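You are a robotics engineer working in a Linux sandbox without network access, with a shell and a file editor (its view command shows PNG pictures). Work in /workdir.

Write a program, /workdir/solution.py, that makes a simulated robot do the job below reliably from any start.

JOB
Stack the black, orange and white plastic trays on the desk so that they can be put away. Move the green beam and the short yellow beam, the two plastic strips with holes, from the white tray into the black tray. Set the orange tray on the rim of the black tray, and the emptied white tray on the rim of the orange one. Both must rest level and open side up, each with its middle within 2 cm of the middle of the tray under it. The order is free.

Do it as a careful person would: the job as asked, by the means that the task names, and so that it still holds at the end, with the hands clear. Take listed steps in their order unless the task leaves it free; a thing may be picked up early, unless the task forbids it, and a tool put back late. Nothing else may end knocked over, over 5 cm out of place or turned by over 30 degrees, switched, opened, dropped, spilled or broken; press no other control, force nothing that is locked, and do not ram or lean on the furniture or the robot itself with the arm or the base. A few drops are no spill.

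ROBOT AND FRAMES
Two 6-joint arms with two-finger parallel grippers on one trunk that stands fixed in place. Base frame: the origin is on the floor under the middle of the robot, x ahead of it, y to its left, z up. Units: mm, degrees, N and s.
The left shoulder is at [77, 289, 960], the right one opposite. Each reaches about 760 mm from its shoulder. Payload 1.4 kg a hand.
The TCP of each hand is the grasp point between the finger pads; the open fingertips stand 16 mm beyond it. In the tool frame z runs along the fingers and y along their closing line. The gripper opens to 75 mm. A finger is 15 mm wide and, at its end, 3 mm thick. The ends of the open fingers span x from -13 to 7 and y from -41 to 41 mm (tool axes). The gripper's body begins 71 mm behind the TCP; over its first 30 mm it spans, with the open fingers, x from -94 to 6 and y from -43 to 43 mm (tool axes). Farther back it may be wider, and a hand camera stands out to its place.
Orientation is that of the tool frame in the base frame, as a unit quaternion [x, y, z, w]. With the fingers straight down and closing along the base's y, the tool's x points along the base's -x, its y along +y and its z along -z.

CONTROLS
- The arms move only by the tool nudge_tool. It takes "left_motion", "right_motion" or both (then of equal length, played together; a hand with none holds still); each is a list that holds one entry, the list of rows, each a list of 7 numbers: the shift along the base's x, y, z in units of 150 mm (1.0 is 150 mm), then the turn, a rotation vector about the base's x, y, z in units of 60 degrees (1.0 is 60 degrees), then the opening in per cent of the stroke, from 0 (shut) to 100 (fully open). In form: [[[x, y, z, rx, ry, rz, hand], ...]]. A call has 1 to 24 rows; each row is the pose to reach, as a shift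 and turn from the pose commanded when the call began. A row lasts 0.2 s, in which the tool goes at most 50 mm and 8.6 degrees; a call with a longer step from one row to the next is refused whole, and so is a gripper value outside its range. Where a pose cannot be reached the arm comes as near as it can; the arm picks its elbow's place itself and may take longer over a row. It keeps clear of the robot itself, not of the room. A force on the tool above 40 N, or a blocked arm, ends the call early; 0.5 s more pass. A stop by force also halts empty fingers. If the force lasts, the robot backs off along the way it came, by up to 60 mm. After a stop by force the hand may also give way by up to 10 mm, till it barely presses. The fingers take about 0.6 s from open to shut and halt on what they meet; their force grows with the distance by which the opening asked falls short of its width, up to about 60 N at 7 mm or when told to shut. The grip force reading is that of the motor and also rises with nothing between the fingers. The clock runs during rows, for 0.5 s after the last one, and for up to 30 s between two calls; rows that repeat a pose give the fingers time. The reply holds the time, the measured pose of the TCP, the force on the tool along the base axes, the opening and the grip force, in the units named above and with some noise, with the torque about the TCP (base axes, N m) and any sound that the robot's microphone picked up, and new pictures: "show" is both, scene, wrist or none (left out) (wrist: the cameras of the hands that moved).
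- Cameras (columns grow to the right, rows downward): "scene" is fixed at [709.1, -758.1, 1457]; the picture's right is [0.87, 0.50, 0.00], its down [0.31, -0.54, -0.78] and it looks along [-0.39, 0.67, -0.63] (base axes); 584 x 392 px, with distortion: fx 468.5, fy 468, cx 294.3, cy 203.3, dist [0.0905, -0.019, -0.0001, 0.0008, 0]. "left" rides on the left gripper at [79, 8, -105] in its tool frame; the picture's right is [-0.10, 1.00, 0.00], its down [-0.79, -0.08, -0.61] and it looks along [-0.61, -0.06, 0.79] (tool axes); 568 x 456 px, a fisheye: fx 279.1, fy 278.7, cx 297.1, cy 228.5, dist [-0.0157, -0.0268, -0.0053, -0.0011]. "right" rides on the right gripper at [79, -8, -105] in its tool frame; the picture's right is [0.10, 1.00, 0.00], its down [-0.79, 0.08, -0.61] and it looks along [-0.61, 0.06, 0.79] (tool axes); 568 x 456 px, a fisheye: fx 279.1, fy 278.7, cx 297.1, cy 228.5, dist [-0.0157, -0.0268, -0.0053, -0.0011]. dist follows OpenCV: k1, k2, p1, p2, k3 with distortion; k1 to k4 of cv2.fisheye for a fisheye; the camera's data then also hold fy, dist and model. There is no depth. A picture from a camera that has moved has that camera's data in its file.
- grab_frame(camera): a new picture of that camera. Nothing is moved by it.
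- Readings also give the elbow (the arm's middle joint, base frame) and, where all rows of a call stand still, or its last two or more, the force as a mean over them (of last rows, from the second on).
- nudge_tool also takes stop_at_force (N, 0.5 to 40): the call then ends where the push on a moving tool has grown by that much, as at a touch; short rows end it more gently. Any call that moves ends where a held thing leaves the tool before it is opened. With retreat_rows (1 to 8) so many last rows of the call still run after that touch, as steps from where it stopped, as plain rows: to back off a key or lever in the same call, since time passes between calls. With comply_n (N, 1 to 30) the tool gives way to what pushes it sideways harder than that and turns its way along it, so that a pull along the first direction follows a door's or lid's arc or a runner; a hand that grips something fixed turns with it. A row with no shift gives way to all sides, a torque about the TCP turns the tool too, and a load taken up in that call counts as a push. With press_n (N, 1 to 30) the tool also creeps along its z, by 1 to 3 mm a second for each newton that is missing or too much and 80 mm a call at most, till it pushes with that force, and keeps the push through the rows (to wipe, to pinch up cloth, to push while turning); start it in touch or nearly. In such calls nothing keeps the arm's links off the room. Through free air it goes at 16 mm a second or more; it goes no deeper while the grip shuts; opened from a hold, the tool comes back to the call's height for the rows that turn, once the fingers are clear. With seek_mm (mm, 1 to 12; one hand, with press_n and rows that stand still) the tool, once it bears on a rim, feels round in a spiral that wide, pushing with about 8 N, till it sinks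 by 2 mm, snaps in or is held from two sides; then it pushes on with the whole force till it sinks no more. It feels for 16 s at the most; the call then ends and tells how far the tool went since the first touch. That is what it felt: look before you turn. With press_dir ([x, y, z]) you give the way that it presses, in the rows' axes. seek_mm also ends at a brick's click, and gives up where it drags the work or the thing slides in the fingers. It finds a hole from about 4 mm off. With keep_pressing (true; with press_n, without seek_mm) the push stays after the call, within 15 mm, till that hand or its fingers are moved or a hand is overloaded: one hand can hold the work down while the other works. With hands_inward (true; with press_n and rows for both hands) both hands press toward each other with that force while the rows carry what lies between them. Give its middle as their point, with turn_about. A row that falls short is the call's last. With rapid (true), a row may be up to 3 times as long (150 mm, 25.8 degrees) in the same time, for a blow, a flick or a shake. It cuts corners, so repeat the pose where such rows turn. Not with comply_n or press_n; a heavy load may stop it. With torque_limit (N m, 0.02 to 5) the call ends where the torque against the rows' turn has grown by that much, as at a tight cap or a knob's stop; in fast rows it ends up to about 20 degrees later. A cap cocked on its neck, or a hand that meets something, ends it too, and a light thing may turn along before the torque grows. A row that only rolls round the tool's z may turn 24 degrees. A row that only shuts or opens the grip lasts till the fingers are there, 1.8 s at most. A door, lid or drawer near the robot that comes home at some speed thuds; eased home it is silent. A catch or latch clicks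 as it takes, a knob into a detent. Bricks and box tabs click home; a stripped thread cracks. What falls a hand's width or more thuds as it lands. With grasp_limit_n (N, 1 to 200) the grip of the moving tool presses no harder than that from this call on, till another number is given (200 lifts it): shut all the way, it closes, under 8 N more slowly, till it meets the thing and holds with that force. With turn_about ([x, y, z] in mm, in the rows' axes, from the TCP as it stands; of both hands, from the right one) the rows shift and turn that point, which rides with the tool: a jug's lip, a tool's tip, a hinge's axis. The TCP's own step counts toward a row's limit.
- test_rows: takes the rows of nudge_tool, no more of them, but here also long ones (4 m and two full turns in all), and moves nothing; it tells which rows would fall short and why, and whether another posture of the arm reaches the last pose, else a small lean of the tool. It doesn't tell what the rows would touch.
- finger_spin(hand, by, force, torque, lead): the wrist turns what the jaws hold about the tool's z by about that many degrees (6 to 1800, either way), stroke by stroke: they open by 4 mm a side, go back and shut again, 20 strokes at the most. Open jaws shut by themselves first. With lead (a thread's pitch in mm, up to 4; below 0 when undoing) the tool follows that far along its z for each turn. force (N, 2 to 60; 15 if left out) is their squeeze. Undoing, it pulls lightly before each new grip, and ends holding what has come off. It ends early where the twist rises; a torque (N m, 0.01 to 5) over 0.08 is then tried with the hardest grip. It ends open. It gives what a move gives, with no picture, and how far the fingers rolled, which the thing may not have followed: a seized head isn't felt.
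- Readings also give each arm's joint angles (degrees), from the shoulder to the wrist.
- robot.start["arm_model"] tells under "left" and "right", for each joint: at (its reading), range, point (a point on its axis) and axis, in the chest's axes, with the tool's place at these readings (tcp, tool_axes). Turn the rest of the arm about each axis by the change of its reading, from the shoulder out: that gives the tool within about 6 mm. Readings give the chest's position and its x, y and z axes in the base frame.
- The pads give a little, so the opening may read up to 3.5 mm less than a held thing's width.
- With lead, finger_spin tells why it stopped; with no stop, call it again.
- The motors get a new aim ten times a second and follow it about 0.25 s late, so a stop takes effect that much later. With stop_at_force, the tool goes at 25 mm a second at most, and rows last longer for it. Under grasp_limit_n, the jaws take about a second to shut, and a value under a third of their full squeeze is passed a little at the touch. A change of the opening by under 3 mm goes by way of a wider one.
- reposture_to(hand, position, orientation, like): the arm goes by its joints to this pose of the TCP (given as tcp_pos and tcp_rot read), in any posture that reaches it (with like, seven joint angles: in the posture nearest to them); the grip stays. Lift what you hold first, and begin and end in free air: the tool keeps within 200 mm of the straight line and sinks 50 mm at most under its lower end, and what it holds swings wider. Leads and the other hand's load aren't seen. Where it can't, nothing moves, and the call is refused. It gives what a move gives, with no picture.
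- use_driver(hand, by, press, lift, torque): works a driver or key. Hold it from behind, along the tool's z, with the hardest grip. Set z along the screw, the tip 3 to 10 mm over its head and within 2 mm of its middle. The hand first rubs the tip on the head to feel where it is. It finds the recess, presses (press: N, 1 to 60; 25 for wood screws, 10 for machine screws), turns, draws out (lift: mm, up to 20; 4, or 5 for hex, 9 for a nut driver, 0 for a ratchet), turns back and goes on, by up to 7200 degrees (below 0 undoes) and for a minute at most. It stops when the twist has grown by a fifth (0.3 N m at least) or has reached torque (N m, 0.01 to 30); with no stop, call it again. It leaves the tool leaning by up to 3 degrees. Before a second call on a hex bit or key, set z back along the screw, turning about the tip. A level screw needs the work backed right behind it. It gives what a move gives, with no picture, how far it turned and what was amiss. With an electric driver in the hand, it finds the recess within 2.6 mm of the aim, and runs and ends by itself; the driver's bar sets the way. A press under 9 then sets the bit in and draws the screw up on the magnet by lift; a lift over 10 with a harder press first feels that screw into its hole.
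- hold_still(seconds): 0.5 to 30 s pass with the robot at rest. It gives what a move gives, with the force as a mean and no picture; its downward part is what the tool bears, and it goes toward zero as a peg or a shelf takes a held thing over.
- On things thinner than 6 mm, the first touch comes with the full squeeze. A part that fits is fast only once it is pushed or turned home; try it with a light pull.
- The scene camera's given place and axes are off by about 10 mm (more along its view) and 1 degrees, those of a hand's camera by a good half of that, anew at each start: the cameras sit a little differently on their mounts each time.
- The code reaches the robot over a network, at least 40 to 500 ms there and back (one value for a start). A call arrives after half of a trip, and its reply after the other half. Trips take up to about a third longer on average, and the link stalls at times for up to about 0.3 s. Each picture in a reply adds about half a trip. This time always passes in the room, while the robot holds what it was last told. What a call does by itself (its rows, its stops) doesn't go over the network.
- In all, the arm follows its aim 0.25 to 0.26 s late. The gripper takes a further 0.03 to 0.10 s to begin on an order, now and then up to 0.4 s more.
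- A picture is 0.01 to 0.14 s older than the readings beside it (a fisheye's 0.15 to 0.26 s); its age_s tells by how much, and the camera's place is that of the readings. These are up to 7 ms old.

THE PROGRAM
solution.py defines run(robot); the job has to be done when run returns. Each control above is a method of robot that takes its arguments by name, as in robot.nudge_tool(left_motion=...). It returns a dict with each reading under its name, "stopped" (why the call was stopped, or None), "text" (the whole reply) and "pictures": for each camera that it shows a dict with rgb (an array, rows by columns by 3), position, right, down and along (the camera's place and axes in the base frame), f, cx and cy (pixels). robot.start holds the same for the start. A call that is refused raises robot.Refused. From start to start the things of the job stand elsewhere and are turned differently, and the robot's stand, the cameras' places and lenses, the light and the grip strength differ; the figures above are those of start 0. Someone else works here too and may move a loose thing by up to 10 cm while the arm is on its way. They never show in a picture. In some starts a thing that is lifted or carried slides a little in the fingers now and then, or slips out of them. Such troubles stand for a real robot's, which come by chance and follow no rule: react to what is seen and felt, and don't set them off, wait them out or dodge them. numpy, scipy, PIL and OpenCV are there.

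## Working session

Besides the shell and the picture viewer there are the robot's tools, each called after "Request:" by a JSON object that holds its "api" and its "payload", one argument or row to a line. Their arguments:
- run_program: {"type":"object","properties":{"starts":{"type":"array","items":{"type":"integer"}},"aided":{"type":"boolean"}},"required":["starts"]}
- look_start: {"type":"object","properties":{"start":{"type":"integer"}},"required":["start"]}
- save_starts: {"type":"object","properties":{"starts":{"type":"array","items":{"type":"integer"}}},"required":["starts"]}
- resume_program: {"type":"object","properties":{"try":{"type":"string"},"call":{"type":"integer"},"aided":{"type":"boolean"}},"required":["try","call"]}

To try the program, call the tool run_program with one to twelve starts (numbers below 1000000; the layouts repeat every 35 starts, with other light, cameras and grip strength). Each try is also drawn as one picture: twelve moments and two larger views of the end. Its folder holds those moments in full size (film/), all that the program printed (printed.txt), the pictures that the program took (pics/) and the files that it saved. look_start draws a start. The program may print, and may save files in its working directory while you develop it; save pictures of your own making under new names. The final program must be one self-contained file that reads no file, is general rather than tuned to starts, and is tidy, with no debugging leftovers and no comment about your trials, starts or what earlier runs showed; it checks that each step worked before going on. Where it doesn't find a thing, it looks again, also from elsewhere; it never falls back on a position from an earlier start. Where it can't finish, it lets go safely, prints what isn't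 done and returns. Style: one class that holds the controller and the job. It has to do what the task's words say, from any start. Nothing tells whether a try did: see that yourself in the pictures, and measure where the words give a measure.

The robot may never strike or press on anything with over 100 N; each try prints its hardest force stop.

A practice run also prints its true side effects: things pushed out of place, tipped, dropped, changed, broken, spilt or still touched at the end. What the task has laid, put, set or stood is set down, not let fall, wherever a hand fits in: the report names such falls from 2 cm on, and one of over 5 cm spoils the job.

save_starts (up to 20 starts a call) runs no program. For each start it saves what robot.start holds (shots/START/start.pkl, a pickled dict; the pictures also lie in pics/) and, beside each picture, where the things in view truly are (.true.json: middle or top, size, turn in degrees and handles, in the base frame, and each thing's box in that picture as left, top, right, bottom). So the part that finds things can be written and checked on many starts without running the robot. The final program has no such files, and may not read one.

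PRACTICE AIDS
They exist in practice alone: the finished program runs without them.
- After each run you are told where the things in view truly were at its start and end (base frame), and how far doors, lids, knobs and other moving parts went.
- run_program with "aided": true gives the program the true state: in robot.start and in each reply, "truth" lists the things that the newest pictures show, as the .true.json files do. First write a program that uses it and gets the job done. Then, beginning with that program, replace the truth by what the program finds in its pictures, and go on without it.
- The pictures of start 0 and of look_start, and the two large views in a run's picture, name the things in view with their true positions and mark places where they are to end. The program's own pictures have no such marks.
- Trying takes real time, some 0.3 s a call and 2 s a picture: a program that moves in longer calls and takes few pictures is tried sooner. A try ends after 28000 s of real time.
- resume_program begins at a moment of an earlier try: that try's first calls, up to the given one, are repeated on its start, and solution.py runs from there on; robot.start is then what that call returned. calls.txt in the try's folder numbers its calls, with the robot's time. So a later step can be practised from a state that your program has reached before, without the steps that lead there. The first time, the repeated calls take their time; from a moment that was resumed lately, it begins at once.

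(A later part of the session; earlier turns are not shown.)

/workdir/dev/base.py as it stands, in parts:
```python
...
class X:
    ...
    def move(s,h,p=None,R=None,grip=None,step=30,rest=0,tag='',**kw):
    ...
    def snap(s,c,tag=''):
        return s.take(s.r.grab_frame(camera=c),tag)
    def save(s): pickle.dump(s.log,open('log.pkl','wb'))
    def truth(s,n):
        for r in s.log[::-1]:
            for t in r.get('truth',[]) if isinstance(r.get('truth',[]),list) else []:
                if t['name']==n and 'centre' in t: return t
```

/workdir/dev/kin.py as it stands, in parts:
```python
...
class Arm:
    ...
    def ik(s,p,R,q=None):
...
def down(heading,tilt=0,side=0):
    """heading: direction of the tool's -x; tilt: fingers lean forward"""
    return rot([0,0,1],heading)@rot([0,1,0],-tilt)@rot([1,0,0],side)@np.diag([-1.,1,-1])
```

View /workdir/dev/m0.png

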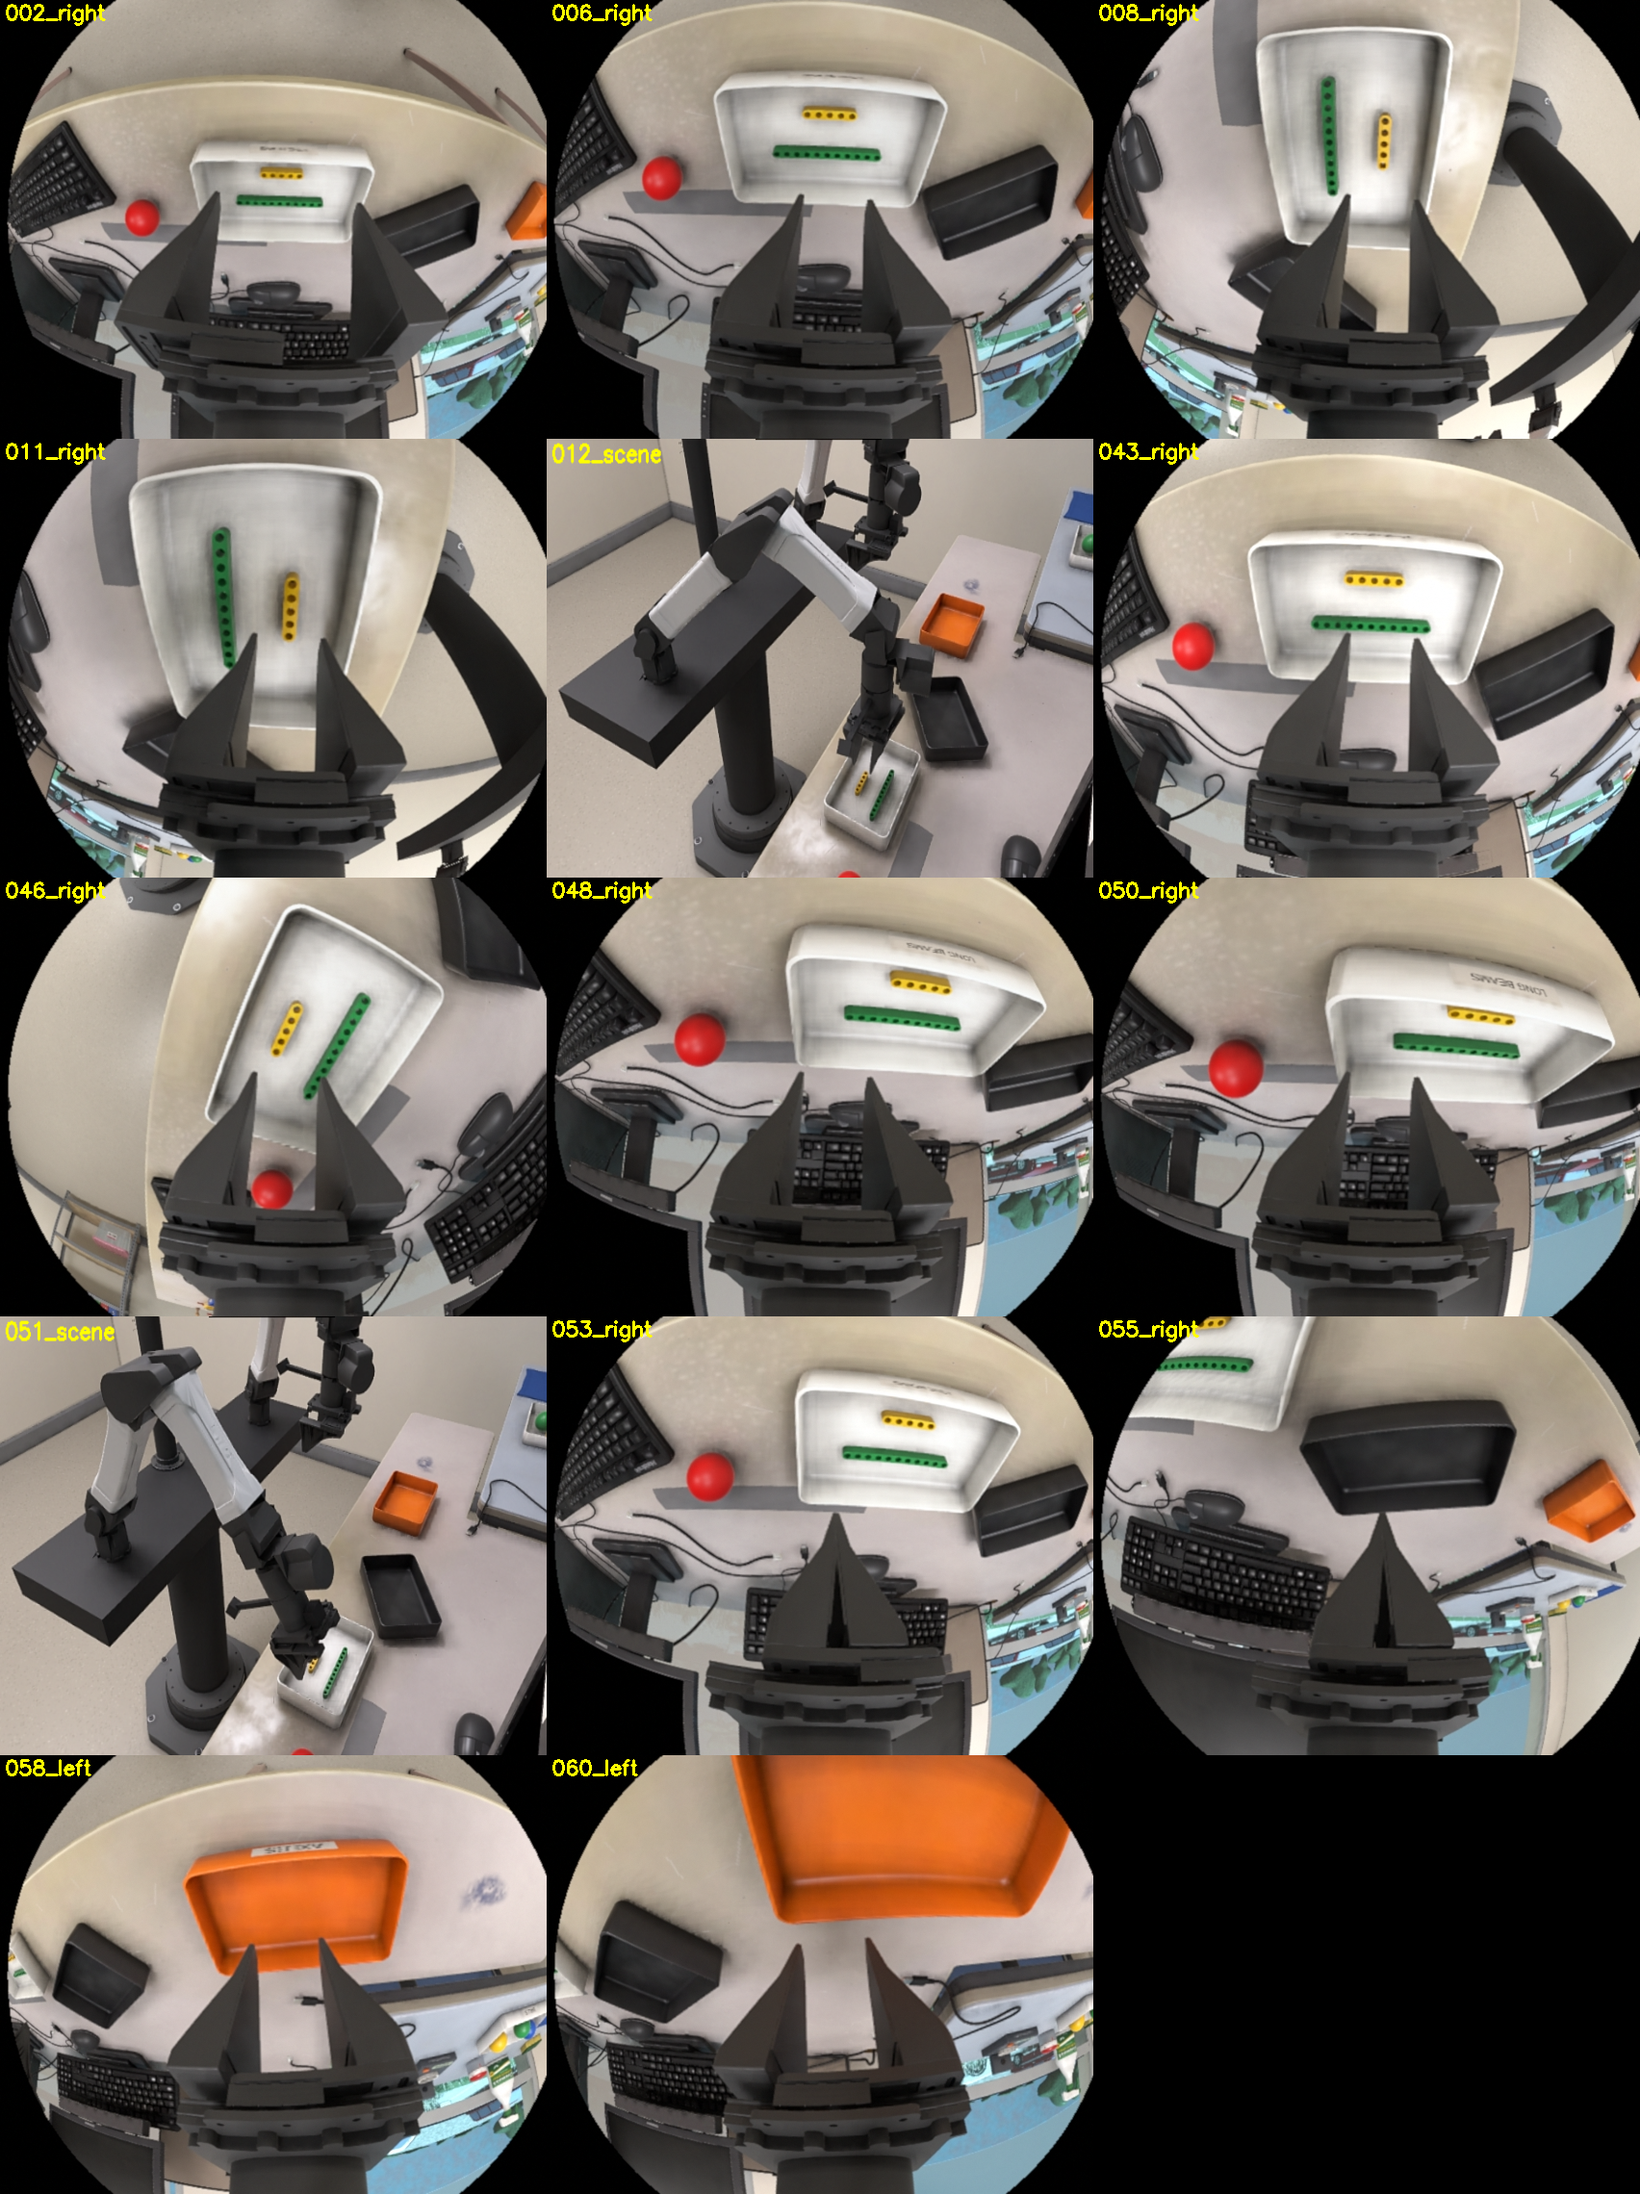

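```bash
cd /workdir; grep -E "^(look|dz|dx)" runs/003_start0/printed.txt | head -16; head -20 runs/003_start0/calls.txt | cut -c1-200; python3 - <<'E'
import cv2,numpy as np
a=cv2.imread('runs/003_start0/pics/011_right.png')[10:330,100:420]
b=cv2.imread('runs/003_start0/pics/055_right.png')[0:320,170:490]
c=cv2.imread('runs/003_start0/pics/058_left.png')[30:350,150:470]
d=cv2.imread('runs/003_start0/pics/050_right.png')[30:350,230:550]
cv2.imwrite('dev/m0.png',cv2.resize(np.vstack([np.hstack([a,b]),np.hstack([c,d])]),None,fx=2.2,fy=2.2,interpolation=cv2.INTER_CUBIC))
E
```

```text
look0 t 3.3 cmd [ 420. -230.  900.] err [-4.4 -2.4  0. ] [0.4 0.4 0.2] F [-2.7, -1.2, -0.7] w 74.9 0.1 None
look1 t 5.4 cmd [ 500. -230.  880.] err [-2.5  0.3  4.2] [ 0.2 -0.4  0. ] F [-5.2, -0.7, -0.2] w 34.1 0.0 None
look2 t 9.4 cmd [ 505. -230.  850.] err [1.5 0.5 3.7] [ 0.7 -0.4 -0.6] F [1.5, -0.6, 0.3] w 34.1 0.0 None
look3 t 11.2 cmd [ 505. -230.  800.] err [1.8 0.5 7.1] [ 0.4 -0.7 -0.4] F [0.9, 0.2, 1.7] w 34.1 0.2 None
dz t 12.7 cmd [ 505. -230.  798.] err [ 2.4 -0.3  7.8] [ 0.5 -0.6 -0.4] F [5.5, 1.1, -0.1] w 34.1 0.1 None
dz t 13.6 cmd [ 505. -230.  796.] err [1.5 0.3 7.1] [ 0.4 -0.7 -0.2] F [-0.4, -0.7, 1.2] w 34.1 0.0 None
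dz t 14.4 cmd [ 505. -230.  794.] err [2.2 1.2 6.4] [ 0.4 -0.7 -0.2] F [-3.8, -2.0, 2.7] w 34.1 0.0 None
dz t 15.3 cmd [ 505. -230.  792.] err [2.2 0.8 6.1] [ 0.4 -0.7 -0.2] F [-0.3, -0.1, 2.0] w 34.1 0.0 None
dx t 16.3 cmd [ 507. -230.  792.] err [-0.5 -0.1  2.7] [ 0.3 -0.3 -0.2] F [-5.3, -1.3, 1.2] w 34.1 0.0 None
dx t 17.1 cmd [ 509. -230.  792.] err [0.  0.4 4. ] [ 0.3 -0.5 -0.3] F [-5.9, -1.3, 0.7] w 34.1 0.1 None
dx t 18.0 cmd [ 511. -230.  792.] err [-0.7  1.1  3.4] [ 0.3 -0.5 -0.2] F [-5.3, -1.5, 0.8] w 34.1 0.1 None
dx t 18.9 cmd [ 513. -230.  792.] err [-1.3  1.1  2.6] [ 0.3 -0.5 -0.2] F [-7.6, -2.1, 1.5] w 34.1 0.0 None
dx t 19.8 cmd [ 511. -230.  792.] err [0.8 1.1 2.8] [ 0.4 -0.6 -0.2] F [-2.6, -1.0, 1.3] w 34.1 0.1 None
dx t 20.7 cmd [ 509. -230.  792.] err [2.6 1.5 2.7] [ 0.4 -0.6 -0.2] F [1.2, 1.0, 0.9] w 34.1 0.1 None
dx t 21.6 cmd [ 507. -230.  792.] err [ 0.6  0.6 -0.9] [ 0.2 -0.  -0.2] F [2.4, -0.4, 0.3] w 34.1 0.0 None
dx t 22.4 cmd [ 505. -230.  792.] err [-1.3 -0.2 -4.6] [ 0.1  0.6 -0.2] F [5.4, 1.9, -0.9] w 34.1 0.0 None
1 3.3 s nudge_tool
2 3.5 s grab_frame
3 3.7 s test_rows
4 5.4 s nudge_tool
5 5.6 s grab_frame
6 9.4 s nudge_tool
7 9.6 s grab_frame
8 11.2 s nudge_tool
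9 11.4 s grab_frame
10 11.7 s grab_frame
11 12.7 s nudge_tool
12 13.6 s nudge_tool
13 14.4 s nudge_tool
14 15.3 s nudge_tool
15 16.3 s nudge_tool
16 17.1 s nudge_tool
17 18.0 s nudge_tool
18 18.9 s nudge_tool
19 19.8 s nudge_tool
20 20.7 s nudge_tool
```

View /workdir/dev/m0.png

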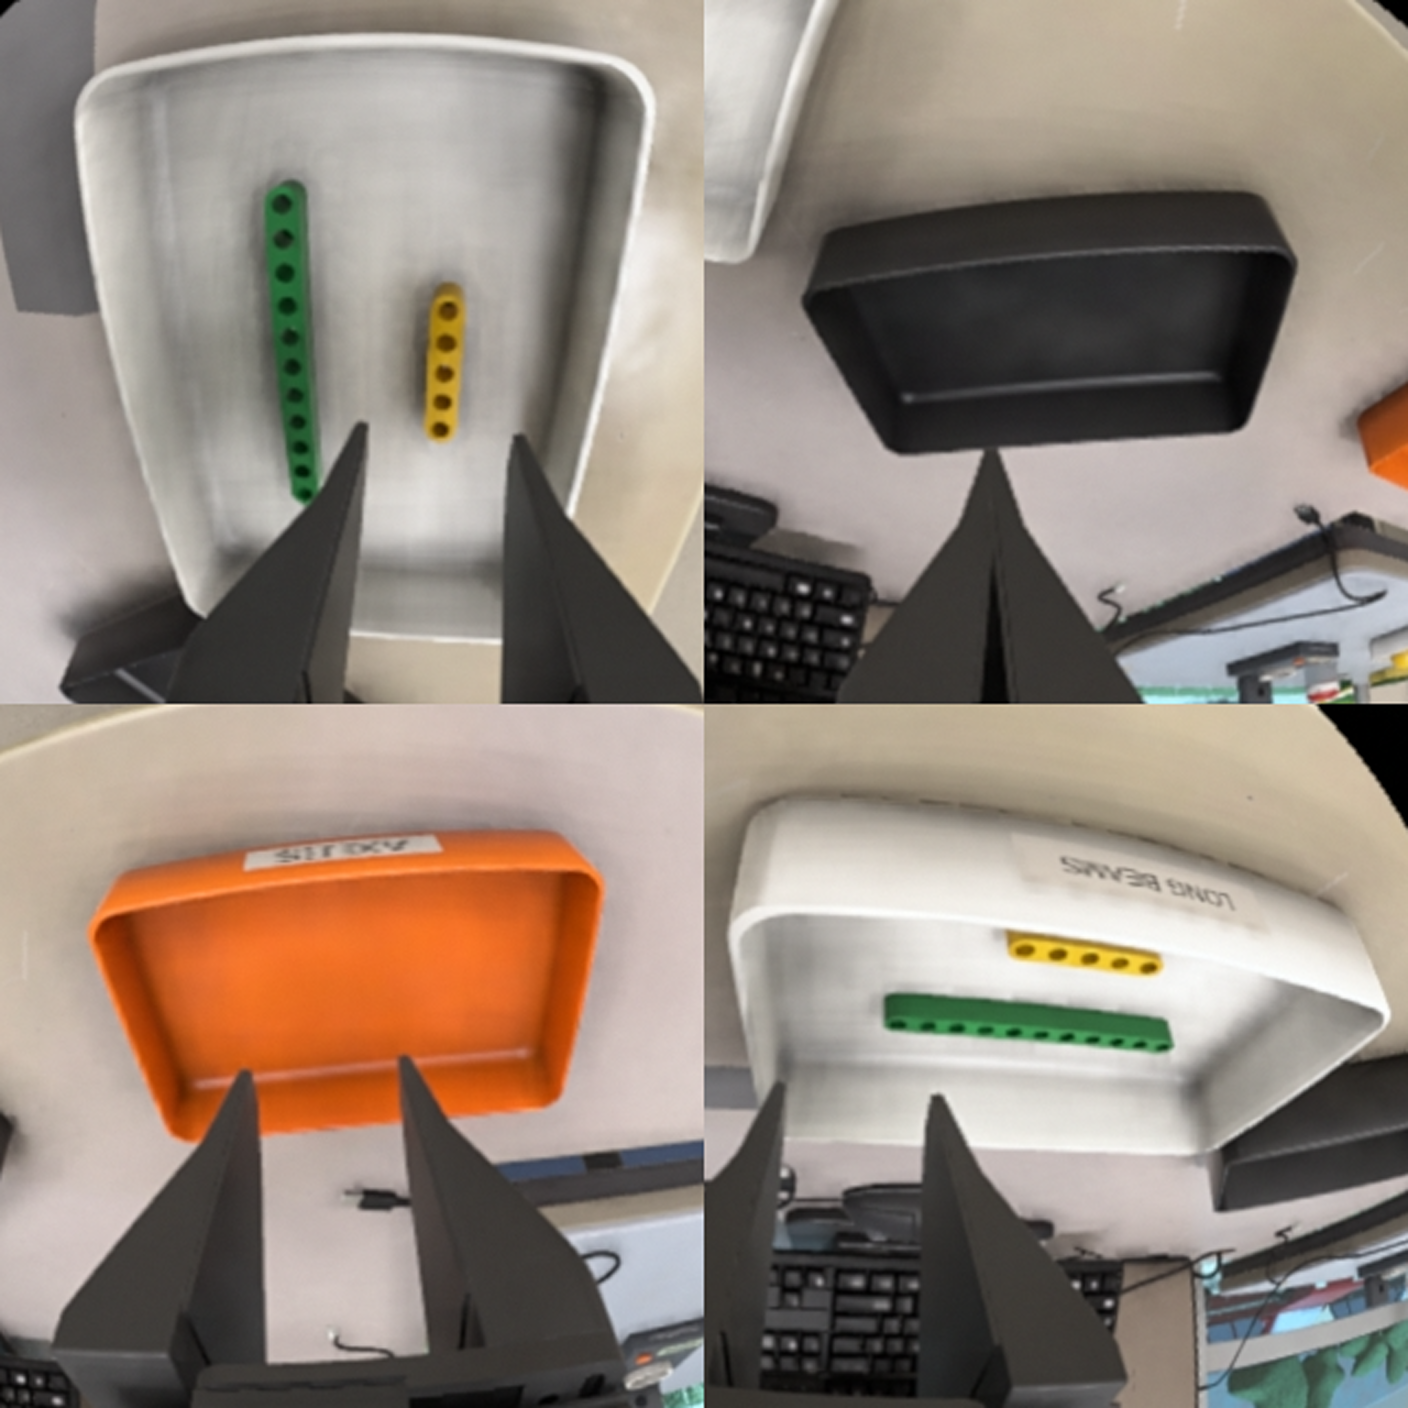

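```bash
cd /workdir; cat > dev/e2.py <<'E'
def run(robot):
    x=X(robot)
    arms={h:Arm(robot.start['arm_model'][h],np.array(robot.start['chest position'])) for h in ('left','right')}
    base={'left':np.array([60,300.]),'right':np.array([60,-300.])}
    def where(n): return np.array(x.truth(n)['centre'])
    def look(h,c,back,z,tilt,grip,tag,dh=0):
        d=c[:2]-base[h]; hd=np.degrees(np.arctan2(d[1],d[0])); u=d/np.linalg.norm(d)
        p=np.r_[c[:2]-u*back,z]
        while arms[h].ik(p+np.r_[u*10,0],down(hd+dh,tilt))[1]>1: p[:2]-=u*10
        x.move(h,p,down(hd+dh,tilt),grip=grip,tag=tag,rest=2); x.snap(h,tag)
    try:
        W,B,O='long beams tray','lost parts tray','axles tray'
        look('right',where(W),30,880,10,45,'W')
        look('right',where(W),30,830,0,45,'W',80)
        look('right',where(W),30,810,15,45,'W',-70)
        look('right',where(B),50,880,25,14,'B')
        look('right',where(B),50,820,30,14,'B')
        look('left',where(O),30,880,15,45,'O')
        x.snap('scene','S')
        x.move('right',[330,-330,930],down(0,0),tag='home')
        look('left',where(O),30,815,25,45,'O',30)
        look('left',where(B),50,880,25,0,'B')
        look('left',where(B),200,900,10,0,'B')
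    finally: x.save()
E
cat dev/kin.py dev/base.py dev/e2.py > solution.py
```

```text
(no output)
```

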